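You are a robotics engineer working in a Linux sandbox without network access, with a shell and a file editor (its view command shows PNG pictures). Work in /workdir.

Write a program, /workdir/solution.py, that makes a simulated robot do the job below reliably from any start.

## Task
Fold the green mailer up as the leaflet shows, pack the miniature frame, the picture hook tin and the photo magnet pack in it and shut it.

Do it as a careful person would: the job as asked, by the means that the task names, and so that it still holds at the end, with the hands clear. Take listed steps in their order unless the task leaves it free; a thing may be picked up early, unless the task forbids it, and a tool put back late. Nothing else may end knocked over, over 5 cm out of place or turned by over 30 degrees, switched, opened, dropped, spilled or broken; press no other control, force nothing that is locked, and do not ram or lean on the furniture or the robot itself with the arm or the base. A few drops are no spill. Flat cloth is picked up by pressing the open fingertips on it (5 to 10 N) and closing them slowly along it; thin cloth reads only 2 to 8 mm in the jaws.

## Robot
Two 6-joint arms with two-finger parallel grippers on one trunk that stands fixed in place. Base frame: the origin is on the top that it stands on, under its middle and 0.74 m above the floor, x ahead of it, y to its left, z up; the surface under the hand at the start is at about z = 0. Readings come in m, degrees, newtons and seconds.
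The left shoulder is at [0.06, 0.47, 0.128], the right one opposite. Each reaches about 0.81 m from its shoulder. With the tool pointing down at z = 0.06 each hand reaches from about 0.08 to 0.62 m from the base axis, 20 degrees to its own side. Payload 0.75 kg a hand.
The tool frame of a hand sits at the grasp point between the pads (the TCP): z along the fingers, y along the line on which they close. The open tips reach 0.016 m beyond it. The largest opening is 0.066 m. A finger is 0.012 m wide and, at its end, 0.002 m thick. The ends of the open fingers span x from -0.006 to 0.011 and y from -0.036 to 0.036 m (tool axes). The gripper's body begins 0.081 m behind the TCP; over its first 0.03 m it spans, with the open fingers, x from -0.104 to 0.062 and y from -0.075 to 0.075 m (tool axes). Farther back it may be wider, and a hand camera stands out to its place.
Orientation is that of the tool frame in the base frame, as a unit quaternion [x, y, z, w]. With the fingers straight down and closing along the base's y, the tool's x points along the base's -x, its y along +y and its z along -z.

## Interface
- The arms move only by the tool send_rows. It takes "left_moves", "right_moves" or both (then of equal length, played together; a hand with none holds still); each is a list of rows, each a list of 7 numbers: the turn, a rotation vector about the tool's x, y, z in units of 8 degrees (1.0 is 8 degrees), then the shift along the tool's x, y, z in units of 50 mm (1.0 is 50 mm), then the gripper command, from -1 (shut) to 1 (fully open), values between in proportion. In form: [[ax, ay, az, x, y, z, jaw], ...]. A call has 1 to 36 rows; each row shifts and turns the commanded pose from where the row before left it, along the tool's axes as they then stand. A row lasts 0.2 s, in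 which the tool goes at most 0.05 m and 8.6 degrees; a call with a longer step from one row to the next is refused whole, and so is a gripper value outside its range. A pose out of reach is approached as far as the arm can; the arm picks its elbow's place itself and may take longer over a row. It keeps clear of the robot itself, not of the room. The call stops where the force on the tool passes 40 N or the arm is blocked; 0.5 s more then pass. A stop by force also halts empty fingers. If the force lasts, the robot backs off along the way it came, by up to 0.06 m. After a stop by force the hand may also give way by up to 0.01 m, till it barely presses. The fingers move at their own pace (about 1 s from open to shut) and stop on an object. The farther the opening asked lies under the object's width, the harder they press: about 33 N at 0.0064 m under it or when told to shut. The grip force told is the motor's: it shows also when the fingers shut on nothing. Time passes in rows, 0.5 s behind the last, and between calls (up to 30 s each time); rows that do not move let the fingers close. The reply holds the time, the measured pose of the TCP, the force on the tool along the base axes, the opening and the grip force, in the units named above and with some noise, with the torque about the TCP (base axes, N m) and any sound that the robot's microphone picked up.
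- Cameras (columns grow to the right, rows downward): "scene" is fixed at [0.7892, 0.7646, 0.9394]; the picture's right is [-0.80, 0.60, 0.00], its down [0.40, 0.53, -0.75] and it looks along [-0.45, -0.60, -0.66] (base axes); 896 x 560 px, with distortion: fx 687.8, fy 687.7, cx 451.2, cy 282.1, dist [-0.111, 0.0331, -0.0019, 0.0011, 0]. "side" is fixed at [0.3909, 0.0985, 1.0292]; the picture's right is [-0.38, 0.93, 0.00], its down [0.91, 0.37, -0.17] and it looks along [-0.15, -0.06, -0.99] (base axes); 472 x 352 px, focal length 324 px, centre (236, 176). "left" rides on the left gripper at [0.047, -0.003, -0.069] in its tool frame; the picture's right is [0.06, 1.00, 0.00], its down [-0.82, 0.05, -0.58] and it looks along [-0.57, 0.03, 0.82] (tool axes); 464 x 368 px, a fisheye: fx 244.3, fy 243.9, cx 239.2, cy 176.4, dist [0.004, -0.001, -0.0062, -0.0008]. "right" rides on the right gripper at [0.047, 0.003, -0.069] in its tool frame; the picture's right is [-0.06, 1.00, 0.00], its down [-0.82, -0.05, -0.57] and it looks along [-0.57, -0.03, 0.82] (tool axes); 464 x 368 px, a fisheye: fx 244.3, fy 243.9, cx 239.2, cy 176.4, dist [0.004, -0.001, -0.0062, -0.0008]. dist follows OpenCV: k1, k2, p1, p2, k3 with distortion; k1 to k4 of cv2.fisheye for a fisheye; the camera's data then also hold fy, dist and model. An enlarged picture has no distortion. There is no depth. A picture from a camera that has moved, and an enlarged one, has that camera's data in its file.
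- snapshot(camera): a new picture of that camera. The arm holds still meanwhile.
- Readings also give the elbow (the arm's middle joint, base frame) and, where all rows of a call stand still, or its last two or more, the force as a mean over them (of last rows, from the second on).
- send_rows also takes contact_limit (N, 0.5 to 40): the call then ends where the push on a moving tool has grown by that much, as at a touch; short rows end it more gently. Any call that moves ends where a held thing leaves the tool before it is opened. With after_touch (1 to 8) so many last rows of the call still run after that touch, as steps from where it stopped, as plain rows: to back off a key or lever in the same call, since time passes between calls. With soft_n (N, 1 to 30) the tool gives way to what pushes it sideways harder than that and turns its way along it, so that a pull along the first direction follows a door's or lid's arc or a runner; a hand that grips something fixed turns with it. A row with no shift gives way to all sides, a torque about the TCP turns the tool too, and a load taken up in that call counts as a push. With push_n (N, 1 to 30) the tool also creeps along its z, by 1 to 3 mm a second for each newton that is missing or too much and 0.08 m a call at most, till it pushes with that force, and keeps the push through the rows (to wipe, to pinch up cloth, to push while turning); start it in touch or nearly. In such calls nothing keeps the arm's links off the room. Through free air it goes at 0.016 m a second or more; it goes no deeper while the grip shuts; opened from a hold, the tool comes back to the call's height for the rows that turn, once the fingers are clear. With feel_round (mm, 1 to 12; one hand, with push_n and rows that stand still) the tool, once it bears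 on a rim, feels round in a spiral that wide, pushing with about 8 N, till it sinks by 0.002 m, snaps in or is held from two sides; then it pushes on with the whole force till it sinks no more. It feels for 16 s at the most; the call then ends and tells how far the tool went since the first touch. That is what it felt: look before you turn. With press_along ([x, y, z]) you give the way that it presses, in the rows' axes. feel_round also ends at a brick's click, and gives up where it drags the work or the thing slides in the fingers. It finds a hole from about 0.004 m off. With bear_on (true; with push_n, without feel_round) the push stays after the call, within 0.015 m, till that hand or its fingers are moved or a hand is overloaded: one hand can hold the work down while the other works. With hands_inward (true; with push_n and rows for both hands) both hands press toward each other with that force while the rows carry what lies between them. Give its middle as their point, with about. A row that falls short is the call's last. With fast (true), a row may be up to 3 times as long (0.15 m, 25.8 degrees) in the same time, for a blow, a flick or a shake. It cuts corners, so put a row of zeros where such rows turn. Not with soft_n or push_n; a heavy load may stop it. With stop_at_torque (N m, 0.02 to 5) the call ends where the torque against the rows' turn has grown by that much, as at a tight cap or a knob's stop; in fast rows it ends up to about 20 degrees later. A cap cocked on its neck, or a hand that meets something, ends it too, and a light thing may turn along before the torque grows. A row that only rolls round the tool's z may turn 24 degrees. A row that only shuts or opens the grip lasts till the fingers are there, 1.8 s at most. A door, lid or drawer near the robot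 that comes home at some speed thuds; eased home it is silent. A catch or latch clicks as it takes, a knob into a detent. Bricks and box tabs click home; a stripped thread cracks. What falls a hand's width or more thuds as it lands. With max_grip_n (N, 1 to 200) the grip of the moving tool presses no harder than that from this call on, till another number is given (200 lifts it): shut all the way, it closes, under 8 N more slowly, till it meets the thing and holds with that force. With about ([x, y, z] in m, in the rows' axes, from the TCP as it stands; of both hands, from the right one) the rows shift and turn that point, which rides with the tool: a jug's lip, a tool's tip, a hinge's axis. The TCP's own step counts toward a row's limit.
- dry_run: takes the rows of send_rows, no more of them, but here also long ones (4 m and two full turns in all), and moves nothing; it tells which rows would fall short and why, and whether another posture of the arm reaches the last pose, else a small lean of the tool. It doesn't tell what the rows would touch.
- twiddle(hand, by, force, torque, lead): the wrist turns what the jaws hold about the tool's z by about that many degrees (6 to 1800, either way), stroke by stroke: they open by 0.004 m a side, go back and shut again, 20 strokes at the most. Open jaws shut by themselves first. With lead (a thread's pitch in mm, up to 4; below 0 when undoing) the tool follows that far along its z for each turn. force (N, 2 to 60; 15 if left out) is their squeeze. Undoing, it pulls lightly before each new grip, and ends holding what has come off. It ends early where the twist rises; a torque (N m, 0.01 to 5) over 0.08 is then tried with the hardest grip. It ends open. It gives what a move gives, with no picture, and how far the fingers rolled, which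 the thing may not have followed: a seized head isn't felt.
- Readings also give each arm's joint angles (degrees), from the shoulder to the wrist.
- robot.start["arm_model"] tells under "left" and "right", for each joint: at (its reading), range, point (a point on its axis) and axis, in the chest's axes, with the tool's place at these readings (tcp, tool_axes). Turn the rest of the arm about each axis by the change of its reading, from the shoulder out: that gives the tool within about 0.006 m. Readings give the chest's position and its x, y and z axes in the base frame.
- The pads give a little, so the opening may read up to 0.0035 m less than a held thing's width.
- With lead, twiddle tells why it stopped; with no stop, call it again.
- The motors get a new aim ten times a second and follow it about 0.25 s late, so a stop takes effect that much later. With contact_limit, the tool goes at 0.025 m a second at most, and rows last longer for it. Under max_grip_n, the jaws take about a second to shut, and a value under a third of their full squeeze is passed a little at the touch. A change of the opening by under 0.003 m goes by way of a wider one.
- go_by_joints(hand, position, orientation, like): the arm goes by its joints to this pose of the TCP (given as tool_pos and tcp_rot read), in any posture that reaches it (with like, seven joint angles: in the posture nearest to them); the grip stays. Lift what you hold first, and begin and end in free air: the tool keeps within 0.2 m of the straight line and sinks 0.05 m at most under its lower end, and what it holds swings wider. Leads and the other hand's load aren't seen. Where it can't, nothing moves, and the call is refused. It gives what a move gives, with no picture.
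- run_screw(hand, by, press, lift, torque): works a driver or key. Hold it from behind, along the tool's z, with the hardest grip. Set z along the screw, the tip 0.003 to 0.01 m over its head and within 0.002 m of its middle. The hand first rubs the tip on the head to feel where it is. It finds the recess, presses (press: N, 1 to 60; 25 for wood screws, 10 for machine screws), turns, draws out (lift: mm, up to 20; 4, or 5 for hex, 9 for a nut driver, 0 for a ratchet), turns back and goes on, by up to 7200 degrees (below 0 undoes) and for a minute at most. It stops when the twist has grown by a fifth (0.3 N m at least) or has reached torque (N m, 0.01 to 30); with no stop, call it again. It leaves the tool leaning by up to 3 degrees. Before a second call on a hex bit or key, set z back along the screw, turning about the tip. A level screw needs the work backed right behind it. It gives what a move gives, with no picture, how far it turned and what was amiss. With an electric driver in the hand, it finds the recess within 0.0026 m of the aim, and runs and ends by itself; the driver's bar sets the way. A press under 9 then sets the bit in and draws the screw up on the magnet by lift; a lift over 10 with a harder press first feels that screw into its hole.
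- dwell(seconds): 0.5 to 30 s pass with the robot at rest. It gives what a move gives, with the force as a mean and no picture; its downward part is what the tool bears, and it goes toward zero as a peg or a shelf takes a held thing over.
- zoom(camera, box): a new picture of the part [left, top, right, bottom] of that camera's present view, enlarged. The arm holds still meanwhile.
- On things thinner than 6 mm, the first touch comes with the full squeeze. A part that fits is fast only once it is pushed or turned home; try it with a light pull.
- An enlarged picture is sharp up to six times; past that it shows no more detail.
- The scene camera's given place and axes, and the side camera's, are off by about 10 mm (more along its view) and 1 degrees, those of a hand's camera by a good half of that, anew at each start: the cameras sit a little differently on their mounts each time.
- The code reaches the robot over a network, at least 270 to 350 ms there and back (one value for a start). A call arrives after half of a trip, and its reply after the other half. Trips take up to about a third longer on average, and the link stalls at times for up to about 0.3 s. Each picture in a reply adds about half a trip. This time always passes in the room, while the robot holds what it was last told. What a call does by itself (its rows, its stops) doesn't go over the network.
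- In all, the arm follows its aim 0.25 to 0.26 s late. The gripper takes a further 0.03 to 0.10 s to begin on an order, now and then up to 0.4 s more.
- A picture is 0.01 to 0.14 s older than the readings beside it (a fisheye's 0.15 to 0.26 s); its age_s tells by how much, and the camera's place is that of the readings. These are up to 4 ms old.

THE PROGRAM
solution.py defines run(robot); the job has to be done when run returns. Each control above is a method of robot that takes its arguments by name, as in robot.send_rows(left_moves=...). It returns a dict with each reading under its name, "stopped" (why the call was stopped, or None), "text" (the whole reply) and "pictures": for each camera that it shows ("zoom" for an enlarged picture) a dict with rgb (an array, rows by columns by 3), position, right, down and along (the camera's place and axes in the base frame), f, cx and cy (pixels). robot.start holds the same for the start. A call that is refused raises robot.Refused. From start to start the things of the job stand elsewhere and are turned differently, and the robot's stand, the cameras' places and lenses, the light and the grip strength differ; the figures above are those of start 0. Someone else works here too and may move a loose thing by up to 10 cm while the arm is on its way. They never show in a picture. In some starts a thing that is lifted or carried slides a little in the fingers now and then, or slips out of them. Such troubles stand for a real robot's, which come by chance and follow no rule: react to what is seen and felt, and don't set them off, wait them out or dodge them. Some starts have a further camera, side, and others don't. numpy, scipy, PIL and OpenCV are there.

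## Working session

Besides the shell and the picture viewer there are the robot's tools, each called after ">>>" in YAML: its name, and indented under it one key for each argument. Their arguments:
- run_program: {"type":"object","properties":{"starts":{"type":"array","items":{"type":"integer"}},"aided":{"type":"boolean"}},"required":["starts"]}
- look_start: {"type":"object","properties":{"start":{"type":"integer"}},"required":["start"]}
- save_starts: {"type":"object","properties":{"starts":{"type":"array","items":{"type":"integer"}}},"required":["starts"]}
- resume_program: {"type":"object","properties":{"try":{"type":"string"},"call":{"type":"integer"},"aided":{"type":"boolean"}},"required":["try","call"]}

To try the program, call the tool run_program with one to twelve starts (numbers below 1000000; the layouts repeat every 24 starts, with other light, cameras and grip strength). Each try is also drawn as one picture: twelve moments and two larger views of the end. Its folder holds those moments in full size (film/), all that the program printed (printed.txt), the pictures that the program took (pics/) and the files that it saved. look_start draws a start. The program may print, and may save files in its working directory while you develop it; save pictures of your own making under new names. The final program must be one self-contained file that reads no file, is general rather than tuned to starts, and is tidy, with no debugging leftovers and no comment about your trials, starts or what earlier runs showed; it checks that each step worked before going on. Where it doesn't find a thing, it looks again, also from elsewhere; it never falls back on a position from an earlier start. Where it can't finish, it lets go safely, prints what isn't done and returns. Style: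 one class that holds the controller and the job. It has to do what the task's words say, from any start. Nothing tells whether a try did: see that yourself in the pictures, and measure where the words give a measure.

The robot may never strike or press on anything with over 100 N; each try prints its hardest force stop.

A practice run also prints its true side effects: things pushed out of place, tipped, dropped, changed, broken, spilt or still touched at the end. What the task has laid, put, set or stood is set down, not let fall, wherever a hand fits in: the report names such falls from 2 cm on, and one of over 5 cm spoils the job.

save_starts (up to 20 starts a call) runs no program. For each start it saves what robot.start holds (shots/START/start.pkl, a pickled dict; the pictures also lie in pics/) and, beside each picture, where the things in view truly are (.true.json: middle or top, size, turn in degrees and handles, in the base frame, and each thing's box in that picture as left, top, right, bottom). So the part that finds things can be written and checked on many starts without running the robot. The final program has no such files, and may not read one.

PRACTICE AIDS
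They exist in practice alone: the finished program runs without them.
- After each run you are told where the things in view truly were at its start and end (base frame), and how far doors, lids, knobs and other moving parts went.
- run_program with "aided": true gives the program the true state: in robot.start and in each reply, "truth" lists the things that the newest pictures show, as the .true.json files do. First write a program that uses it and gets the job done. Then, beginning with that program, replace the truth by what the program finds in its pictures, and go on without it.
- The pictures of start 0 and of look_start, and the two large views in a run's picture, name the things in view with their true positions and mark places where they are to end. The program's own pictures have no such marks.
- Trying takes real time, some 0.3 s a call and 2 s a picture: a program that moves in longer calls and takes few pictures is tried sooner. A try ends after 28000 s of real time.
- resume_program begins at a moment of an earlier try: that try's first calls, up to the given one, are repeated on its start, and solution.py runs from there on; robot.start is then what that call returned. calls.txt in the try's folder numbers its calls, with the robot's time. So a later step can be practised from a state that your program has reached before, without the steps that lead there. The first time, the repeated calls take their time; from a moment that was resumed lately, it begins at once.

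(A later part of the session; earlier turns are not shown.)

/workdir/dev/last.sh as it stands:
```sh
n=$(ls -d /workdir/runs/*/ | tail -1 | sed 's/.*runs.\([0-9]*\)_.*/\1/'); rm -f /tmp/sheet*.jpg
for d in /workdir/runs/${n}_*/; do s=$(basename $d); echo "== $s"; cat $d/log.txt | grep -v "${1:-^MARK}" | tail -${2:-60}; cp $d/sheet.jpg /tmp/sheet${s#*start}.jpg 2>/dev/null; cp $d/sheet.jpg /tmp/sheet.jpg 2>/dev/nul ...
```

```bash
cd /workdir; cat dev/lib.py; cat dev/job.py; cat dev/e11.py
```

```text
import numpy as np, time, pickle, cv2
from scipy.spatial.transform import Rotation as Ro, Slerp
LOG=open('log.txt','w')
def log(*a): print(*a,file=LOG,flush=True)
def unit(v): v=np.asarray(v,float); return v/np.linalg.norm(v)
def rot(ax,a): return Ro.from_rotvec(unit(ax)*np.radians(a)).as_matrix()
def rz(a): c,s=np.cos(np.radians(a)),np.sin(np.radians(a)); return np.array([[c,-s,0],[s,c,0],[0,0,1]])
def ry(a): c,s=np.cos(np.radians(a)),np.sin(np.radians(a)); return np.array([[c,0,s],[0,1,0],[-s,0,c]])
def rx(a): c,s=np.cos(np.radians(a)),np.sin(np.radians(a)); return np.array([[1,0,0],[0,c,-s],[0,s,c]])
def frame(z,x=None,y=None):
    z=unit(z)
    if x is not None:
        x=unit(np.array(x,float)-z*np.dot(x,z)); y=np.cross(z,x)
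    else:
        y=unit(np.array(y,float)-z*np.dot(y,z)); x=np.cross(y,z)
    return np.stack([x,y,z],1)
def lean(tilt,toward):
    t,a=np.radians([tilt,toward]); return np.array([np.sin(t)*np.cos(a),np.sin(t)*np.sin(a),-np.cos(t)])
def arc(hinge,dirv,r,a):
    a=np.radians(a); return np.array(hinge,float)+r*(np.cos(a)*np.array(dirv,float)+np.sin(a)*np.array([0,0,1.]))
def ri(v): return str(np.round(v).astype(int).tolist()).replace(' ','')
HANDS=('left','right'); SIDE={'left':1,'right':-1}
K=np.array([43,265,227,10,37,10.4]); LO=np.array([-175,-104,2,-175,-105,-175]); HI=np.array([175,70,178,175,126,175])
def fk(h,q,full=False):
    sg=SIDE[h]; S=np.array([0.06,0.47*sg,0.128]); A=rz(-sg*q[0])
    E=S+A@ry(q[1]+11.3)[:,2]*0.3059; F=A@ry(q[1]+q[2]); W=E+F[:,2]*0.3; G=F@rz(-sg*q[3]); R=G@ry(q[4])@rz(-sg*q[5])
    p=W+0.2*R[:,2]
    if full: return p,R,[(S,np.array([0,0,-sg])),(S,A[:,1]),(E,A[:,1]),(W,-sg*F[:,2]),(W,G[:,1]),(W,-sg*R[:,2])]
    return p,R
def ik(h,p,R,near=None):
    sg=SIDE[h]; Wc=p-0.2*R[:,2]-[0.06,0.47*sg,0.128]
    az=np.degrees(np.arctan2(Wc[1],Wc[0])); r=np.hypot(*Wc[:2]); D=np.linalg.norm(Wc); a,b=0.3059,0.3
    if D>a+b: return None
    up=np.arctan2(r,Wc[2])-np.arccos((a*a+D*D-b*b)/(2*a*D)); fo=np.degrees(np.arctan2(r-a*np.sin(up),Wc[2]-a*np.cos(up)))
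    M=(rz(az)@ry(fo)).T@R; e=np.degrees([np.arctan2(M[1,2],M[0,2]),np.arccos(np.clip(M[2,2],-1,1)),np.arctan2(M[2,1],-M[2,0])])
    q2=np.degrees(up)-11.3; q=np.array([-sg*az,q2,fo-q2,-sg*e[0],e[1],-sg*e[2]])
    if near is None: return q
    c=[q,q*[1,1,1,1,-1,1]+[0,0,0,180,0,180]]; c=[near+(x-near+180)%360-180 for x in c]
    return min(c,key=lambda x:abs(x-near).sum())
def lag(q,b):
    g=6.3*np.sin(np.radians(q[1]+11.3))+3.8*np.sin(np.radians(q[1]+q[2]))
    return np.array([0.07,0.153*g-0.265,0.08,-0.88,0.11,0.34])-b*np.array([0.12,0.247+0.079*g,0.47,0.29,0.22,0.22])
class Pose:
    "p: fingertip point in the base frame (m), R: tool axes, jaw: opening in mm, F: force to exert"
    def __init__(s,p,R,jaw,F=(0,0,0)): s.p,s.R,s.jaw,s.F=np.array(p,float),R,jaw,np.array(F,float)
TIP=0.015
class Dev:
    def __init__(s,robot,state=None):
        s.robot=robot; s.r=robot.start; s.n=0; s.truth={}; s.O=np.zeros(3); s.yaw=0.
        s.dq={h:np.zeros(6) for h in HANDS}; s.cmd={}; s.at={}; s.b={}; s.qd={}; s.trim={}; s.shown={}
        if state: s.__dict__.update(pickle.loads(state))
        else:
            s.cams={k:{a:b for a,b in v.items() if a!='rgb'}|{'shape':v['rgb'].shape} for k,v in robot.start['pictures'].items()}
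            for h in HANDS: s.resync(h); s.at[h].jaw=66
        s.take(s.r); s.marks={}; s.pics=[]
    def read(s,h): return np.array(s.r[h+'_tool_pos']),Ro.from_quat(s.r[h+'_tcp_rot']).as_matrix()
    def q(s,h):
        j=np.delete(s.r[h+'_joint angles'],2); q=ik(h,*s.read(h),near=j); return (j if q is None else q)+s.dq[h]
    def here(s,h):
        p,R=fk(h,s.q(h)); return Pose(p+R[:,2]*TIP,R,s.at[h].jaw if h in s.at else 66)
    def resync(s,h):
        s.cmd[h]=s.read(h); s.at[h]=s.here(h); s.qd[h]=s.q(h); s.b[h]=np.zeros(6); s.trim[h]=np.zeros(6)
    def setdq(s,h,dq): s.dq[h]=np.array(dq,float); s.at[h]=s.here(h); s.qd[h]=s.q(h)
    def mark(s,name):
        s.marks[name]=(s.n,pickle.dumps({k:v for k,v in s.__dict__.items() if k not in('robot','r','marks','pics','at')}|{'at_':{h:vars(a) for h,a in s.at.items()}}))
        pickle.dump(s.marks,open('marks.pkl','wb')); log('MARK',name,s.n)
    def take(s,r):
        if hasattr(s,'at_'): s.at={h:Pose(**a) for h,a in s.at_.items()}; del s.at_
        if 'time' in r: s.r=r
        s.seen={t['name']:t for t in r.get('truth',[])}; s.truth.update(s.seen)
    def call(s,name,**k):
        r=getattr(s.robot,name)(**k); s.n+=1; s.take(r)
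        if r.get('stopped') and 'as was asked' not in r['stopped']: log('  STOP',r['stopped'][:150])
        for l in r['text'].split('\n'):
            if 'sound' in l or 'click' in l or 'heard' in l or 'short' in l: log('  TEXT',l[:170])
        return r
    def sync(s):
        m=s.truth['green mailer']; s.O=np.array([*m['centre'][:2],0]); s.yaw=m['yaw']-90
        f=[s.truth[n] for n in s.seen if n.startswith('green mailer ') and 'pivot' in s.truth[n] and n.endswith(('outer wall',))]
        if f:
            d=(np.array(f[0]['pivot'])-s.O)*(1 if 'right' in f[0]['name'] else -1); s.yaw=(s.yaw+np.clip((np.degrees(np.arctan2(d[1],d[0]))-90-s.yaw+180)%360-180,-.5,.5)*0.6)
    def W(s,p): return s.O+rz(s.yaw)@(np.array(p,float)/1000)
    def M(s,p): return rz(-s.yaw)@(np.array(p)-s.O)*1000
    def pose(s,p,R,jaw=0,off=(0,0,0),F=(0,0,0)):
        R=rz(s.yaw)@R; return Pose(s.W(p)-R@np.array(off)/1000,R,jaw,rz(s.yaw)@F)
    def rel(s,h,d,jaw=None,F=None):
        a=s.at[h]; return Pose(a.p+rz(s.yaw)@np.array(d)/1000,a.R,a.jaw if jaw is None else jaw,a.F if F is None else rz(s.yaw)@F)
    def aim(s,h,g):
        q=ik(h,g.p-g.R[:,2]*TIP,g.R,s.qd[h])
        if q is None or (q<LO).any() or (q>HI).any(): raise RuntimeError(f'{h} cannot reach {s.M(g.p).round()} {q}')
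        s.b[h]=np.clip(s.b[h]+(q-s.qd[h])/0.08*(not s.raw),-1,1); s.qd[h]=q
        tau=np.array([a@np.cross(g.p-o,g.F) for o,a in fk(h,q,True)[2]])
        return fk(h,q-s.dq[h]-lag(q,s.b[h])+s.trim[h]+np.degrees(tau/K))
    def move(s,left=None,right=None,v=0.18,w=36,hold=0,raw=False,**kw):
        s.raw=raw
        paths={h:(p if isinstance(p,list) else [p]) for h,p in(('left',left),('right',right)) if p}
        for h in HANDS:
            if h not in paths and s.at[h].F.any() and not kw: paths[h]=[s.at[h]]
        rows={h:[] for h in paths}
        for i in range(max(len(p) for p in paths.values())):
            goal={h:p[min(i,len(p)-1)] for h,p in paths.items()}; A=dict(s.at); turn={h:Ro.from_matrix(A[h].R.T@g.R).as_rotvec() for h,g in goal.items()}
            k=int(np.ceil(max(max(1,np.linalg.norm(g.p-A[h].p)/(v*0.2),np.degrees(np.linalg.norm(turn[h]))/(w*0.2)) for h,g in goal.items())-1e-6))
            for t in np.arange(1,k+1)/k:
                aims={h:s.aim(h,Pose(A[h].p+t*(g.p-A[h].p),A[h].R@Ro.from_rotvec(t*turn[h]).as_matrix(),g.jaw,A[h].F+t*(g.F-A[h].F))) for h,g in goal.items()}
                st={h:(a[0]-s.cmd[h][0],Ro.from_matrix(s.cmd[h][1].T@a[1]).as_rotvec()) for h,a in aims.items()}
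                m=int(max(max(np.linalg.norm(d)/0.0495,np.linalg.norm(r)/0.148) for d,r in st.values()))+1
                for h,(d,r) in st.items():
                    for j in range(m):
                        R=s.cmd[h][1]@Ro.from_rotvec(r*j/m).as_matrix()
                        rows[h].append([*map(float,np.degrees(r)/8/m),*map(float,R.T@d/0.05/m),float(goal[h].jaw/33-1)])
                    s.cmd[h]=aims[h]
            s.at.update(goal)
        for h in rows: rows[h]+=[[0.]*6+[rows[h][-1][6]]]*hold
        for i in range(0,len(next(iter(rows.values()))),36):
            r=s.call('send_rows',**{h+'_moves':x[i:i+36] for h,x in rows.items()},**kw)
            if r['stopped'] or 'out of reach' in r['text']:
                r['stopped']=r['stopped'] or 'short'
                for h in HANDS: s.resync(h)
                break
        return r
    def angles(s):
        return ' '.join(f"{short(n)}={t['now']:.0f}" for n,t in sorted(s.seen.items()) if abs(t.get('now',0))>=0.95)
    def show(s,tag):
        o=[f"{h[0].upper()} {ri(s.M(s.here(h).p))} e{ri(s.M(s.here(h).p)-s.M(s.at[h].p))} F{ri(rz(-s.yaw)@s.r[h+'_force'])} w{s.r[h+'_gripper_width']*1000:.0f}" for h in HANDS if s.shown.get(h) is None or np.linalg.norm(s.shown[h]-s.here(h).p)>0.002]
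        s.shown={h:s.here(h).p for h in HANDS}
        m=s.truth.get('green mailer')
        log(f"[{s.n}] {tag}:",' | '.join(o),'| box',*((ri(np.array(m['centre'])*1000),round(m['yaw']-90),m['tilt'] or '') if m else ()),'|',s.angles())
    def proj(s,c,P):
        d=np.asarray(P)-c['position']; return np.array([c['f']*(d@c['right'])/(d@c['along'])+c['cx'],c['f']*(d@c['down'])/(d@c['along'])+c['cy']])
    def look(s,tag,cam='scene',at=(0,0,40),size=220):
        if cam in HANDS: r=s.call('snapshot',camera=cam); p=r['pictures'][cam]
        else:
            c=s.cams[cam]; P=s.W(at); u=s.proj(c,P); h=c['f']*size/1000/np.linalg.norm(P-c['position']); H,Wd=c['shape'][:2]
            box=[max(0,u[0]-h),max(0,u[1]-h*H/Wd),min(Wd,u[0]+h),min(H,u[1]+h*H/Wd)]
            r=s.call('zoom',camera=cam,box=[int(b) for b in box]); p=r['pictures']['zoom']
        im=p['rgb'][...,::-1].copy(); im=cv2.resize(im,(int(im.shape[1]*300/im.shape[0]),300),interpolation=cv2.INTER_AREA)
        t=np.zeros((300,480,3),np.uint8); t[:,:im.shape[1]]=im[:,:480]
        cv2.putText(t,f'{s.n} {tag}',(5,20),0,0.6,(0,0,255),2); s.pics.append(t)
        P=s.pics+[t*0]*(-len(s.pics)%3)
        cv2.imwrite('sheet.jpg',np.vstack([np.hstack(P[i:i+3]) for i in range(0,len(P),3)]))
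        return p
CAL={(241,-77):{'left':[.2,-1.6,2,1.8,-3.6,0],'right':[0]*6},(320,-36):{'left':[-.1,.2,-.3,-1.2,1.3,.4],'right':[-1.9,-.5,.5,3.5,1.2,-3.2]},(246,-76):{'left':[.4,-.4,.4,-.8,-.9,2.6],'right':[.9,1,-1.2,-3.6,2.1,-.7]}}
def known(s):
    s.sync(); key=tuple(int(round(v*1000)) for v in s.O[:2])
    for h in HANDS: s.setdq(h,CAL[key][h])
    return {241:2,320:4,246:16}[key[0]]
def touch(s,h,g,depth=22):
    s.move(**{h:[Pose(g.p-[0,0,depth/1000],g.R,g.jaw)]},v=0.03,contact_limit=7)
    return s.here(h).p-g.p
def bear(s,h,n=8,rows=10,along=(0,0,-1)):
    R=s.cmd[h][1]; s.call('send_rows',**{h+'_moves':[[0.]*6+[s.at[h].jaw/33-1]]*rows},push_n=n,bear_on=True,press_along=(R.T@rz(s.yaw)@np.array(along,float)).tolist())
    s.resync(h)
def _tree():
    T={'base':(None,(0,0),(1,0),[(-56.5,-93.2),(56.5,-93.2),(56.5,93.2),(-56.5,93.2)])}
    sym=lambda h:h+[(x,-y) for x,y in h[::-1]]
    T['front']=('base',(56.5,0),(1,0),sym([(56.5,91.6),(127.5,91.6),(127.5,11),(121,9),(116.5,1)]))
    T['back']=('base',(-56.5,0),(-1,0),sym([(-56.5,91.6),(-127.3,91.6)]))
    T['lid']=('back',(-127.3,0),(-1,0),sym([(-127.3,83),(-236,83)]))
    T['tuck']=('lid',(-236,0),(-1,0),sym([(-236,78),(-280,78),(-287.5,76.5),(-294,72),(-298.5,65.5),(-300,58)]))
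    for g,n in((1,'+'),(-1,'-')):
        f=lambda P,w=1:[(w*x,g*y) for x,y in P]; ear=[(59,90),(59,140),(63,143.8),(109,143.8),(123,119),(125,90)]
        T['fear'+n]=('front',(0,90*g),(0,g),f(ear)); T['bear'+n]=('back',(0,90*g),(0,g),f(ear,-1))
        T['wing'+n]=('lid',(0,82*g),(0,g),f([(-229,82),(-206.3,145.5),(-175,145.5),(-155.6,129),(-143,116),(-136,105.5),(-130.5,92),(-129.5,82)]))
        T['outer'+n]=('base',(0,93.2*g),(0,g),f([(-57.5,93.2),(-57.5,164.3),(57.5,164.3),(57.5,93.2)]))
        T['top'+n]=('outer'+n,(0,164.3*g),(0,g),f([(-56,164.3),(-54,171.2),(54,171.2),(56,164.3)]))
        T['inner'+n]=('top'+n,(0,171.2*g),(0,g),f([(-54,171.2),(-51,242.5),(51,242.5),(54,171.2)]))
    return T
TREE=_tree()
def panels(ang):
    out={}
    for n,(par,h,d,poly) in TREE.items():
        R,t=out[par][:2] if par else (np.eye(3),np.zeros(3)); h=np.array([*h,1.5]); Q=rot(np.cross([*d,0],[0,0,1]),ang.get(n,0))
        R,t=R@Q,t+R@(h-Q@h); out[n]=(R,t,np.c_[poly,np.full(len(poly),1.5)]@R.T+t)
    return out
def short(n):
    w=n.split()[2:]; g={'right':'+','left':'-'}.get(w[0],''); w=' '.join(w[1:] if g else w)
    return {'front wall':'front','back wall':'back','front ear':'fear','back ear':'bear','lid wing':'wing','outer wall':'outer','wall top':'top','inner wall':'inner','lid':'lid'}.get(w,w.split()[-1])+g
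def tool(tilt,az,roll=0):
    "tool leaning by tilt toward azimuth az (wrist side); roll 0: jaws close in the lean plane, tool x to the left of az"
    return rz(az)@ry(tilt)@frame((0,0,-1),x=(0,1,0))@rz(roll)
MOCK=None
def sweep(f,table,step=10):
    T=np.array(table,float); out=[f(*T[0])]
    for a,b in zip(T,T[1:]):
        n=max(1,int(np.ceil(abs(b[0]-a[0])/step))); out+=[f(*(a+(b-a)*i/n)) for i in range(1,n+1)]
    return out
def ang(s,n):
    for k,t in s.truth.items():
        if 'now' in t and short(k)==n: return t['now']
def up(s,h,z=150,v=0.18):
    a=s.at[h]; s.move(**{h:Pose([a.p[0],a.p[1],z/1000],a.R,a.jaw)},v=v)
def park(s,h,z=0.2):
    s.move(**{h:Pose([0.30,0.27*SIDE[h],z],frame((0,0,-1),x=(-1,0,0)),66)},v=.24,w=42)
def slide(s,h,path,n=11):
    "drag the pressed finger through world points"
    a=s.at[h]; P=[a.p]+[np.array([*p[:2],a.p[2]]) for p in path]
    s.move(**{h:[Pose(q,a.R,a.jaw,unit(q-p)*3) for p,q in zip(P,P[1:])]},v=.07,push_n=n,bear_on=True,raw=True,press_along=(s.cmd[h][1].T@[0,0,-1]).tolist()); s.resync(h); s.show('slide')
def wtool(s,*a): return rz(-s.yaw)@tool(*a)
def shift(s,h,goal):
    for i in range(3):
        s.sync(); d=np.array([*goal,0])-s.O
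        if np.linalg.norm(d)<0.008: break
        slide(s,h,[s.at[h].p+d])
        if MOCK: MOCK([*goal,s.yaw])
def drag(s,goal,pin=(25,70),mov=(-90,-65)):
    s.sync(); s.move(right=s.pose((*mov,130),wtool(s,10,-120,90),0),left=s.pose((*pin,130),wtool(s,18,100,90),0))
    hold(s,'right',mov,wtool(s,10,-120,90),0,10,30); hold(s,'left',pin,wtool(s,18,100,90),0,5,30)
    for i in range(3):
        s.sync(); da=goal[2]-s.yaw; c=s.at['left'].p
        if abs(da)<3: break
        slide(s,'right',[c+rz(a)@(s.at['right'].p-c) for a in np.linspace(0,da,int(abs(da)/12)+2)[1:]])
        if MOCK: MOCK([*(c+rz(da)@(s.O-c))[:2],goal[2]])
    up(s,'left',40); shift(s,'right',goal[:2])
    s.move(**{h:[s.rel(h,(0,0,30)),s.rel(h,(0,0,130))] for h in HANDS}); s.sync(); log('box',s.O.round(3),round(s.yaw))
def hold(s,h,p,R,jaw=66,n=14,via=130):
    g=s.pose((*p,15),R,jaw); s.move(**{h:[s.pose((*p,via),R,jaw),g]}); touch(s,h,g)
    a=s.at[h]; s.move(**{h:Pose(a.p,a.R,a.jaw,(0,0,-n*0.7))},raw=True); bear(s,h,n,6)
def branch(s,h,g,sign):
    q=ik(h,g.p-g.R[:,2]*TIP,g.R)
    if sign<0: q=(q*[1,1,1,1,-1,1]+[0,0,0,180,0,180]+180)%360-180
    p,R=fk(h,q-s.dq[h]); s.call('go_by_joints',hand=h,position=p.tolist(),orientation=Ro.from_matrix(R).as_quat().tolist(),like=np.insert(q,2,0).tolist()); s.resync(h); log('branch',ri(q),ri(s.q(h)))
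def prise(s,h,E,az,roll,name,L,top=35,tries=5,N=6):
    out=rz(az)[:,0]; off=(0,33*np.cos(np.radians(roll)),0); E=np.array([*E,0.])
    for i in range(tries):
        R=tool(15 if i==0 else 22,az,roll); s.sync()
        P=lambda x,z,n=0,d=0: s.pose(E+x*out+[0,0,z],R,66,off,-n*out-[0,0,d])
        g=P(4.5,10); s.move(**{h:[P(4.5,18),g]}); zt=10+touch(s,h,g)[2]*1000
        s.move(**{h:[P(4.5,zt,0,5),P(0,zt,5,5),P(-2,zt,N,5)]},v=.02,raw=True)
        s.move(**{h:[P(-2,zt,N,0)]+[P((L-2)*np.cos(np.radians(a))-L,zt+L*np.sin(np.radians(a)),N*(1-a/top*.6)) for a in(top/2,top)]},v=.1,raw=True); s.show(f'prise {zt:.1f}')
        if ang(s,name)>22: s.at[h].F*=0; return zt
        s.move(**{h:P(9,22)},v=.1)
    raise RuntimeError('prise failed')
def wingpose(s,th,ph,om,jaw=0,X=-185,d=24,oy=0,sk=-14):
    R,t,_=panels({'back':th,'lid':ph,'wing-':om})['wing-']
    return s.pose(R@[X,-82-d,1.5]+t,R@rz(sk)@tool(90,-90,0),jaw,(0,oy,0))
def back1(s):
    s.move(right=s.pose((-110,-200,200),tool(15,-90,180),66)); branch(s,'right',s.pose((-110,-200,200),tool(15,-90,0),66),-1)
    s.move(right=s.pose((-190,-150,60),tool(15,-90,0),66,(0,33,0)))
    hold(s,'left',(-112,20),tool(22,30,0),0,18)
    zt=prise(s,'right',(-190,-145.5),-90,0,'wing-',63.5,top=30)
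    P=lambda Y,z,t: s.pose((-186,Y,z+zt),tool(t,-90,0),66,(0,33,0))
    s.move(right=[P(-153,25,30),P(-153,6,52)],v=.1); s.show('rest'); s.mark('winged')
def back2(s):
    s.sync(); P=lambda Y,z,t: s.pose((-186,Y,z),tool(t,-90,0),66,(0,33,0))
    s.move(right=[P(-150,6,52),P(-115,6,52)],v=.06); s.show('in')
    s.move(right=[wingpose(s,0,0,38,j,d=26,oy=j/2) for j in(60,50,40,30,20,10,0,0)],v=.1,hold=3); s.show('pinch'); s.look('pinch',at=(-170,-90,30),size=130)
    up(s,'left',30); hold(s,'left',(42,30),tool(28,20,0),0,12,30); s.show('held'); s.sync()
    f=lambda *a: wingpose(s,*a,d=26)
    T=[(0,0,38),(20,0,28),(45,-10,8),(70,-25,-12),(90,-40,-12),(115,-58,-12),(145,-80,-12),(170,-100,-12)]
    for i in range(1,len(T)):
        r=s.move(right=sweep(f,T[i-1:i+1]),v=.1); s.show(f'{T[i]}')
        if i in(7,): s.look(f'{T[i]}',at=(-30,-20,60),size=220)
        if r['stopped']: break
    s.move(right=sweep(f,T[i:3:-1]),v=.1); s.move(right=[wingpose(s,90,-40,-12,66,d=26)]*5+[wingpose(s,90,-40,-12,66,d=90)],v=.1); s.show('free'); s.look('free',at=(-30,-20,60),size=220)
def front(s):
    s.sync(); s.move(right=s.pose((-30,-230,170),tool(45,-90,0),66),left=[s.rel('left',(0,0,25)),s.pose((120,40,100),tool(15,0,0),66)])
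    branch(s,'right',s.pose((30,-200,170),tool(20,-90,-90),0),1)
    s.move(left=s.pose((133,25,40),tool(15,0,0),66,(0,33,0)))
    hold(s,'right',(5,-45),tool(20,-90,-90),0,16)
    zt=prise(s,'left',(127.5,25),0,0,'front',71,top=30)
    f=lambda th,r,t,j,n=-2: s.pose(arc((56.5,25,1.5),(1,0,0),r,th)+arc((0,0,0),(1,0,0),n,th+90)+[0,0,zt-1],tool(t,0,0),j,(0,j/2,0))
    s.move(left=[f(25,80,25,66),f(6,80,28,66),f(6,58,30,66),f(28,58,28,66)],v=.1); s.show('under')
    up(s,'right',30); hold(s,'right',(0,-160),tool(15,-90,-90),0,12,30); s.show('held'); s.sync()
    T=[(28,58,28,66),(60,57,25,50),(90,56,25,40),(120,56,25,34),(145,56,28,30),(170,56,30,30)]
    for i,j in((0,2),(2,5)):
        s.move(left=sweep(f,T[i:j+1]),v=.1,hold=1); s.show(f'{T[j]}'); s.look(f'{T[j]}',at=(20,0,40),size=200)
    s.move(left=sweep(f,T[:1:-1]+[(80,56,25,50),(80,100,25,50)]),v=.15); s.show('free'); s.look('free',at=(0,0,40),size=200)
def run(robot):
    s=Dev(robot); known(s)
    drag(s,(0.25,-0.055,47)); s.mark('placed')
    back1(s); back2(s); s.mark('back'); front(s); s.mark('front')
```

>>> run_program:
  starts: [2]
  aided: true

```text
start 2: the program crashed; ended at 74 s after 43 calls; force stops 0; side effects: gift mailer is still touched; gift mailer left dust is still touched; picture: runs/034_start2/film.png
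truly, at the start (base frame, m): green mailer middle [0.241, -0.077, 0.002], turned 94.0 degrees; miniature frame middle [0.311, 0.467, 0.013], turned -179.0 degrees; green mailer inside top [0.237, -0.077, 0.003], turned 94.0 degrees; picture hook tin middle [0.312, 0.382, 0.013], turned -179.0 degrees; photo magnet pack middle [0.313, 0.297, 0.013], turned -179.0 degrees; green mailer left inner wall middle [0.257, -0.282, 0.002], turned to 0.0 degrees (shut 90.0, open 0.0); gift tray middle [0.312, 0.382, 0.006], turned -179.0 degrees; green mailer left wall top middle [0.254, -0.244, 0.002], turned to 0.0 degrees (shut 90.0, open 0.0); green mailer left front ear middle [0.34, -0.185, 0.002], turned to -0.0 degrees (shut 90.0, open 0.0); green mailer left outer wall middle [0.251, -0.206, 0.002], turned to -0.0 degrees (shut 90.0, open 0.0); green mailer left back ear middle [0.159, -0.199, 0.002], turned to 0.0 degrees (shut 90.0, open 0.0)
truly, at the end (base frame, m): green mailer middle [0.243, -0.052, 0.002], turned 125.0 degrees; miniature frame middle [0.311, 0.467, 0.013], turned -179.0 degrees; green mailer inside top [0.24, -0.054, 0.004], turned 125.0 degrees; picture hook tin middle [0.312, 0.382, 0.013], turned -179.0 degrees; photo magnet pack middle [0.313, 0.297, 0.013], turned -179.0 degrees; green mailer left lid wing middle [0.156, -0.239, 0.035], turned to 37.4 degrees (shut 90.0, open 0.0); green mailer front wall middle [0.318, 0.001, 0.002], turned to 0.7 degrees (shut 90.0, open 0.0); green mailer right front ear middle [0.251, 0.094, 0.002], turned to 0.6 degrees (shut 90.0, open 0.0); green mailer left back ear middle [0.236, -0.198, 0.007], turned to 0.2 degrees (shut 90.0, open 0.0); green mailer right outer wall middle [0.169, 0.053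, 0.002], turned to 0.0 degrees (shut 90.0, open 0.0); green mailer lid middle [0.095, -0.157, 0.02], turned to 1.0 degrees (shut 90.0, open 0.0); green mailer right wall top middle [0.146, 0.085, 0.002], turned to 0.0 degrees (shut 90.0, open 0.0); green mailer tuck flap middle [0.025, -0.206, 0.032], turned to -0.0 degrees (shut 90.0, open 0.0); green mailer back wall middle [0.168, -0.105, 0.007], turned to 6.6 degrees (shut 90.0, open 0.0); green mailer left front ear middle [0.384, -0.094, 0.002], turned to 0.3 degrees (shut 90.0, open 0.0); green mailer right back ear middle [0.103, -0.01, 0.007], turned to 0.3 degrees (shut 90.0, open 0.0)
truly, parts that move: green mailer left inner wall turns from 90 (shut) to 0 (open) degrees: 0 at the start, 0 to 0.3 on the way, 0.2 at the end; green mailer left wall top turns from 90 (shut) to 0 (open) degrees: 0 at the start, 0 to 0.6 on the way, 0.5 at the end; green mailer left front ear turns from 90 (shut) to 0 (open) degrees: -0 at the start, -0 to 0.3 on the way, 0.3 at the end; green mailer left outer wall turns from 90 (shut) to 0 (open) degrees: -0 at the start, -0.1 to 0.1 on the way, -0.1 at the end; green mailer left back ear turns from 90 (shut) to 0 (open) degrees: 0 at the start, 0 to 0.2 on the way, 0.2 at the end; green mailer right outer wall turns from 90 (shut) to 0 (open) degrees: -0 at the start, -0 to 0.5 on the way, 0 at the end; green mailer back wall turns from 90 (shut) to 0 (open) degrees: -0 at the start, -0.1 to 6.6 on the way, 6.6 at the end; green mailer right front ear turns from 90 (shut) to 0 (open) degrees: -0 at the start, -0 to 0.6 on the way, 0.6 at the end
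Traceback (most recent call last):
  File "solution.py", line 272, in run
    back1(s); back2(s); s.mark('back'); front(s); s.mark('front')
              ~~~~~^^^
  File "solution.py", line 254, in back2
    s.move(right=sweep(f,T[i:3:-1]),v=.1); s.move(right=[wingpose(s,90,-40,-12,66,d=26)]*5+[wingpose(s,90,-40,-12,66,d=90)],v=.1); s.show('free'); s.look('free',at=(-30,-20,60),size=220)
                 ~~~~~^^^^^^^^^^^^^
  File "solution.py", line 183, in sweep
    T=np.array(table,float); out=[f(*T[0])]
                                     ~^^^
IndexError: index 0 is out of bounds for axis 0 with size 0
```

```bash
cd /workdir; bash dev/last.sh
```

```text
== 034_start2
[10] slide: L [30,70,10] e[5,1,0] F[0,3,4] w0 | R [34,-110,5] e[0,0,0] F[-10,-4,10] w0 | box [278,-77,2] 25  | 
[11] slide: R [36,-115,5] e[0,0,0] F[-10,0,4] w0 | box [296,-72,2] 36  | 
[12] slide: R [38,-116,6] e[0,0,0] F[-12,-2,8] w0 | box [302,-68,2] 41  | 
[14] slide: L [7,75,37] e[1,1,-3] F[-2,-5,-3] w0 | R [-2,-71,6] e[0,0,0] F[6,-5,14] w0 | box [263,-49,2] 42  | 
[15] slide: R [-1,-95,6] e[0,0,0] F[9,-2,12] w0 | box [243,-47,2] 41  | 
[16] slide:  | box [244,-48,2] 41  | 
box [ 0.245 -0.051  0.   ] 40
branch [30,-10,105,-165,-88,-11] [30,-9,106,-165,-87,-11]
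[28] prise 1.3: L [-114,23,8] e[-1,2,0] F[3,4,19] w0 | R [-195,-92,40] e[-5,11,-1] F[1,1,-4] w66 | box [245,-53,2] 38  | wing-=4
[33] prise 1.8: R [-191,-97,46] e[-1,7,0] F[1,-1,-8] w66 | box [244,-54,2] 38  | wing-=38
[34] rest: R [-181,-132,36] e[5,1,2] F[-3,2,1] w66 | box [244,-54,2] 38  | wing-=15
[35] in: R [-182,-94,34] e[4,1,2] F[5,-2,-5] w66 | box [244,-54,2] 38  | wing-=22
  TEXT right hand out of reach, approached as far as the arm can: row 1 (row 1: the arm would meet the robot's body; short by 0.003 m and 3.0 degrees)
[36] pinch: R [-182,-91,36] e[0,0,0] F[8,-3,-5] w60 | box [244,-54,2] 38  | wing-=27
[42] held: L [49,32,7] e[0,0,0] F[0,1,14] w0 | box [245,-52,2] 36  | back=1 wing-=22
  TEXT right hand out of reach, approached as far as the arm can: row 1 (row 1: the arm would meet the robot's body; short by 0.008 m and 7.0 degrees)
[43] (20, 0, 28):  | box [243,-52,2] 35  | back=6 wing-=36 lid=2
```

View /workdir/runs/034_start2/film.png

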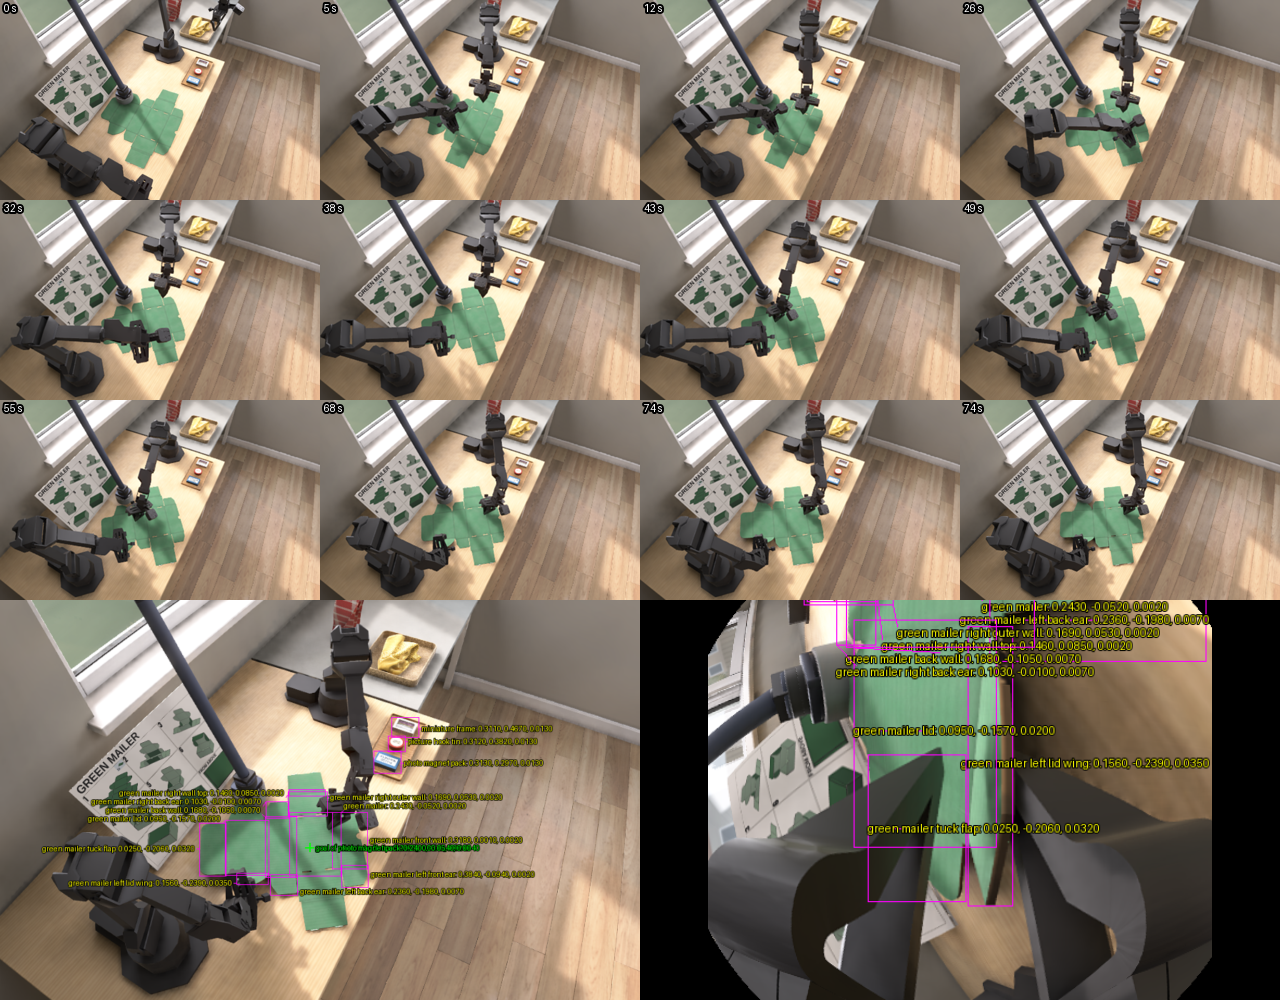

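```bash
cd /workdir; cat dev/chk.py dev/plan.py dev/mock.py dev/mk.py; cat runs/031_start2/log.txt
```

```text
import os; os.chdir('/tmp')
exec(open('/workdir/dev/lib.py').read())
def grid(x,y,d,n=6):
    g=np.stack(np.meshgrid(*[np.linspace(*r,max(2,int(abs(r[1]-r[0])/n)+1)) for r in(x,y,d)]),-1).reshape(-1,3); return g*[1,1,-1]
def hand(jaw):
    F=np.vstack([grid((-min(27,6+d*.32),min(27,6+d*.32)),(d*.08,min(26,2+d*.38)),(d,d),5) for d in range(16,89,4)])+[0,jaw/2,0]
    return {'fing':np.vstack([F,F*[1,-1,1]]),'rail':grid((-20,20),(-75,75),(88,112)),'stub':grid((20,62),(-10,10),(88,110)),'motor':grid((-40,20),(-25,25),(112,155),10),'block':grid((-118,-40),(-25,25),(118,155),8),'wrist':grid((-35,35),(-35,35),(160,250),14)}
def pdist(P,pan,name):
    R,t,_=pan[name]; L=(P-t)@R; poly=np.array(TREE[name][3],float); a=poly; b=np.roll(poly,-1,0); e=b-a
    w=L[:,None,:2]-a; u=np.clip((w*e).sum(-1)/(e*e).sum(-1),0,1); d=np.linalg.norm(w-u[...,None]*e,axis=-1).min(1)
    ins=(((a[:,1]>L[:,None,1])!=(b[:,1]>L[:,None,1]))&(L[:,None,0]<a[:,0]+w[...,1]*e[:,0]/(e[:,1]+1e-9))).sum(1)%2==1
    return np.hypot(np.where(ins,0,d),L[:,2]-1.5).min()-1.5
def check(tag,h,p,R,jaw,ang,box=(0.29,-0.10,10),off=(0,0,0),near=None,lim=8):
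    p=np.array(p,float)-R@off; pan=panels(ang); O=np.array([*box[:2],0]); Z=rz(box[2]); o=[]
    for k,P in hand(jaw).items():
        P=P@R.T+p; Wp=P@Z.T/1000+O
        for n in pan:
            d=pdist(P,pan,n)
            if d<lim and not(abs(pan[n][2][:,2]-1.5).max()<1): o.append(f'{k}-{n}:{d:.0f}')
        if P[:,2].min()<lim+3: o.append(f'{k}-table:{P[:,2].min():.0f}')
        m=(np.hypot(Wp[:,0],Wp[:,1])*1000-np.where(Wp[:,2]<0.08,45,22)).min()
        if m<20: o.append(f'{k}-mast:{m:.0f}')
    Rw=Z@R; pw=Z@p/1000+O; q=ik(h,pw-Rw[:,2]*TIP,Rw,near); Wc=pw-Rw[:,2]*0.215-[0.06,0.47*SIDE[h],0]
    print(tag,'r%.2f'%np.hypot(*Wc[:2]),'UNREACH' if q is None else ri(q)+(' LIMIT' if (q<LO+3).any() or (q>HI-3).any() else ''),*o)
    return near if q is None else q
Q0={'left':np.array([28,-9,96,0,94,28.]),'right':np.array([56,40,34,0,107,56.])}
exec(open('/workdir/dev/chk.py').read())
from scipy.ndimage import distance_transform_edt as edt
G0=np.array([-320,-340,-8.]); GS=4.; GN=(160,170,80)
def field(ang,skip=()):
    V=np.ones(GN,bool); pan=panels(ang)
    for n,(R,t,_) in pan.items():
        if n in skip: continue
        poly=np.array(TREE[n][3]); m=np.zeros((400,400),np.uint8); cv2.fillPoly(m,[np.round(poly/2+200).astype(np.int32)],1); y,x=np.nonzero(m)
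        I=np.round((np.c_[x*2-400,y*2-400,x*0+1.5]@R.T+t-G0)/GS).astype(int); I=I[((I>=0)&(I<GN)).all(1)]; V[tuple(I.T)]=False
    return edt(V).astype(np.float32)*GS
def crosses(a,b,pan):
    for n,(R,t,_) in pan.items():
        la,lb=(a-t)@R,(b-t)@R
        if (la[2]-1.5)*(lb[2]-1.5)<0:
            x=la+(lb-la)*(1.5-la[2])/(lb[2]-la[2])
            if cv2.pointPolygonTest(np.array(TREE[n][3],np.float32),(float(x[0]),float(x[1])),True)>-1: return True
def plan(h,stages,box,tilts=range(0,81,8),azs=range(-180,180,12),rolls=range(-180,180,15),q0=None,margin=10,dmin=24,rmin=0.19,q5min=22,branches=(0,1),off=None):
    "stages: (tag,p,jaw,offy,ang[,filter])"
    O=np.array([*box[:2],0]); Z=rz(box[2]); A=[(t,a,r) for t in tilts for a in azs for r in rolls if t or a==azs[0]]; Rs=np.array([tool(*a) for a in A]); S=[]
    for st in stages:
        tag,p,jaw,oy,ang=st[:5]; D=field(ang); pan={k:v for k,v in panels(ang).items() if v[2][:,2].max()>2}; HP=np.vstack(list(hand(jaw).values())); HP=HP[HP[:,2]<-dmin]; HP=HP[np.random.RandomState(0).rand(len(HP))<0.45]; c=[]
        for a,R in zip(A,Rs):
            if len(st)>5 and not st[5](*a): continue
            tip=np.array(p)-R[:,1]*oy; Rw=Z@R; pw=Z@tip/1000+O; Wc=pw-Rw[:,2]*0.215-[0.06,0.47*SIDE[h],0]; r=np.hypot(*Wc[:2])
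            if r<0.165 or r>0.56 or tip[2]-abs(R[2,1])*jaw/2<min(0,p[2])-1: continue
            P=HP@R.T+tip
            if P[:,2].min()<3: continue
            if any(crosses(tip+g*R[:,1]*jaw/2,tip+g*R[:,1]*jaw/2-R[:,2]*150,pan) for g in((1,-1) if jaw else (1,))): continue
            q=ik(h,pw-Rw[:,2]*TIP,Rw)
            if q is None: continue
            d=D[tuple(np.clip(np.round((P-G0)/GS).astype(int),0,np.array(GN)-1).T)]; Wp=P@Z.T/1000+O
            cost=(np.clip(1-d/margin,0,1)**2).sum()*0.5+max(0,12-P[:,2].min())*0.5+max(0,rmin-r)*300+max(0,r-0.53)*200+max(0,q5min-abs(q[4]))*0.5+max(0,0.07-np.hypot(Wp[:,0],Wp[:,1]).min())*500
            for b in branches:
                qq=q if b==0 else (q*[1,1,1,1,-1,1]+[0,0,0,180,0,180]+180)%360-180
                m=min((qq-LO).min(),(HI-qq).min())
                if m>6: c.append((cost+max(0,20-m)*0.15,a,qq,tip))
        c.sort(key=lambda x:x[0]); S.append(c[:1500]); 
        if not c: print('none at',tag); return
    cum=np.array([x[0]+(0 if q0 is None else (abs(x[2]-q0).max()/60)**2) for x in S[0]]); back=[]
    for a,b in zip(S,S[1:]):
        qa=np.array([x[2] for x in a],np.float32); qb=np.array([x[2] for x in b],np.float32); T=cum[:,None]+(((qa[:,None]-qb[None])/25)**2).sum(-1)
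        back.append(T.argmin(0)); cum=T.min(0)+[x[0] for x in b]
    i=cum.argmin(); path=[i]; print('total',round(cum[i],1))
    for bk in back[::-1]: i=bk[i]; path.append(i)
    for st,c,i in zip(stages,S,path[::-1]):
        x=c[i]; check(f'{st[0]} {x[1]} c{x[0]:.0f}',h,x[3],tool(*x[1]),st[2],st[4],box,near=x[2],lim=3)
"offline run of solution.py on ideal arms: reports reach, limit and singularity trouble"
import os,sys,pickle,json; os.chdir('/tmp')
exec(open('/workdir/solution.py').read())
class Mock:
    def __init__(m,st):
        m.start=pickle.load(open(f'/workdir/shots/{st}/start.pkl','rb')); m.tr=json.load(open(f'/workdir/shots/{st}/pics/000_scene.true.json'))['things']; m.start['truth']=m.tr
        m.q={h:np.delete(m.start[h+'_joint angles'],2) for h in HANDS}; m.P={h:fk(h,m.q[h]) for h in HANDS}; m.n=0; m.t=0
    def reply(m,stop=None):
        r={'time':m.t,'stopped':stop,'text':'','truth':m.tr}; m.n+=1; m.t+=1
        for h in HANDS: r.update({h+'_tool_pos':m.P[h][0],h+'_tcp_rot':Ro.from_matrix(m.P[h][1]).as_quat(),h+'_joint angles':np.insert(m.q[h],2,0),h+'_force':np.zeros(3),h+'_gripper_width':0.003})
        return r
    def send_rows(m,left_moves=None,right_moves=None,contact_limit=None,**k):
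        stop=None
        for h,rows in(('left',left_moves),('right',right_moves)):
            W=set()
            for r in rows or[]:
                p,R=m.P[h]; p=p+R@np.array(r[3:6])*.05; R=R@Ro.from_rotvec(np.radians(r[:3])*8).as_matrix(); m.P[h]=(p,R); q=ik(h,p,R,m.q[h]); m.t+=0.2/(1+bool(left_moves and right_moves))
                if q is None: W.add('unreach'); continue
                rr=np.hypot(*(p-.2*R[:,2]-[.06,.47*SIDE[h],0])[:2])
                if rr<.18 or rr>.56: W.add(f'r{rr:.2f}')
                if abs(q[4])<14: W.add('singular')
                if min((q-LO).min(),(HI-q).min())<5: W.add(f'limit{np.argmin(np.minimum(q-LO,HI-q))+1}')
                m.q[h]=q
                if contact_limit and (p+R[:,2]*TIP)[2]-abs(R[2,1])*(r[6]+1)*.0165<.003: stop='as was asked'; break
            if W:
                import traceback; print(m.n,h,sorted(W),[f'{f.name}:{f.lineno}' for f in traceback.extract_stack()[2:-3]],ri(m.q[h]))
        return m.reply(stop)
    def go_by_joints(m,hand,position,orientation,like):
        m.P[hand]=(np.array(position),Ro.from_quat(orientation).as_matrix()); m.q[hand]=ik(hand,*m.P[hand],np.delete(like,2)); return m.reply()
    def dwell(m,seconds): return m.reply()
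M=Mock(2); Dev.look=lambda *a,**k:None; ang=lambda s,n:45
def _sync(s):
    m=[t for t in M.tr if t['name']=='green mailer'][0]; s.O=np.array([*m['centre'][:2],0]); s.yaw=m['yaw']-90
def setbox(g):
    m=[t for t in M.tr if t['name']=='green mailer'][0]; m['centre']=[g[0],g[1],0.002]; m['yaw']=g[2]+90
Dev.sync=_sync; MOCK=setbox
if STATE:
    d=pickle.loads(STATE); setbox([*d['O'][:2],d['yaw']])
    for h in HANDS: M.q[h]=d['qd'][h]-d['dq'][h]; M.P[h]=d['cmd'][h]
    M.start=M.reply()
try: run(M); print('mock ok',M.n,'calls',round(M.t),'s')
except Exception as e:
    import traceback; print('MOCK FAIL',repr(e)[:200],[f'{f.name}:{f.lineno}' for f in traceback.extract_tb(e.__traceback__)[1:]])
import sys,pickle,glob,base64
src=open('/workdir/dev/lib.py').read()
st='STATE=None\n'
if len(sys.argv)>2:
    d=glob.glob(f'/workdir/runs/{sys.argv[2]}*')[0]; n,b=pickle.load(open(d+'/marks.pkl','rb'))[sys.argv[3]]
    st=f'import base64\nSTATE=base64.b64decode({base64.b64encode(b)!r})\n'; print(d.split('/')[-1],'call',n)
open('/workdir/solution.py','w').write(src+open('/workdir/dev/job.py').read()+st+open(sys.argv[1]).read())
os=__import__('os'); os.system('python3 /workdir/dev/mock.py')
[6] drag: L [-27,104,8] e[0,0,0] F[2,7,7] w30 | R [89,-85,4] e[0,0,0] F[-9,-4,7] w30 | box [251,-79,2] 22  | 
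[7] drag: L [-25,102,9] e[0,0,0] F[3,8,7] w30 | R [110,-78,4] e[0,0,0] F[-13,-4,6] w31 | box [261,-79,2] 36  | 
[8] drag: R [107,-84,5] e[0,0,0] F[-12,-1,3] w30 | box [262,-78,2] 37  | 
[9] drag: L [-5,112,9] e[0,0,0] F[-5,-9,5] w29 | R [128,-70,7] e[0,0,0] F[-12,-2,0] w30 | box [262,-75,2] 37  | 
box [ 0.262 -0.074  0.   ] 37
MARK placed 10
branch [25,-12,107,-165,-88,-13] [25,-11,107,-165,-88,-13]
[20] prise 1.7: L [-107,23,8] e[-2,1,0] F[3,7,20] w0 | R [-194,-94,41] e[-4,10,-1] F[1,0,-5] w66 | box [262,-85,2] 36  | 
[25] prise 2.1: R [-194,-95,46] e[-4,10,0] F[0,1,-5] w66 | box [261,-87,2] 35  | wing-=2
[30] prise 1.9: R [-191,-99,45] e[-1,5,-1] F[0,-3,-6] w66 | box [261,-89,2] 34  | wing-=35
[31] rest: R [-181,-131,37] e[5,1,3] F[-4,3,1] w66 | box [261,-89,2] 34  | wing-=12
MARK winged 31
[32] in: R [-182,-97,34] e[4,-2,2] F[5,-4,-4] w66 | box [261,-89,2] 34  | wing-=20
  TEXT right hand out of reach, approached as far as the arm can: row 1 (row 1: the arm would meet the robot's body; short by 0.004 m and 5.0 degrees)
[33] pinch:  | box [261,-89,2] 34  | wing-=23
[38] held: L [43,23,8] e[0,0,0] F[2,10,19] w0 | box [263,-93,2] 32  | back=1 wing-=21
  TEXT right hand out of reach, approached as far as the arm can: row 1 (row 1: the arm would meet the robot's body; short by 0.005 m and 7.0 degrees)
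[39] (20, 0, 28):  | box [261,-93,2] 31  | back=7 wing-=38
[40] (45, -10, 10): L [45,28,9] e[2,0,1] F[1,9,18] w0 | R [-170,-93,67] e[-18,15,-21] F[-12,-5,1] w2 | box [261,-92,4] 29 2 | back=22 front=2 wing-=27
[42] (70, -22, 0): L [51,28,8] e[8,-1,0] F[3,5,16] w0 | R [-147,-82,93] e[-28,26,-17] F[-14,-5,2] w2 | box [264,-87,2] 24  | back=47 front=1 wing-=23 lid=-9
[43] (90, -35, 0): L [58,27,8] e[16,-2,0] F[5,7,16] w0 | R [-123,-73,107] e[-33,35,-12] F[-17,-11,8] w2 | box [270,-78,2] 22  | back=59 front=1 wing-=27 lid=-12
[45] (115, -50, 0): L [62,26,8] e[19,-2,0] F[5,8,16] w0 | R [-76,-74,119] e[-25,34,1] F[-14,-17,16] w2 | box [273,-72,2] 20  | back=92 front=1 wing-=26 lid=-40
[46] (140, -65, 0): L [56,27,8] e[13,-1,0] F[3,10,17] w0 | R [-41,-69,106] e[-24,39,3] F[-13,-13,7] w2 | box [263,-68,2] 13  | back=130 wing-=34 lid=-67
[48] (170, -90, 0): R [-15,-73,88] e[-18,35,18] F[-21,-20,22] w3 | box [264,-64,2] 13  | back=149 bear-=-28 wing-=36 lid=-75 bear+=-28
[51] free: L [47,26,8] e[5,-3,0] F[1,6,17] w0 | R [-88,-126,130] e[-12,46,4] F[-6,2,0] w66 | box [260,-74,2] 21  | back=77 bear-=-26 wing-=17 bear+=-26
MARK back 52
```

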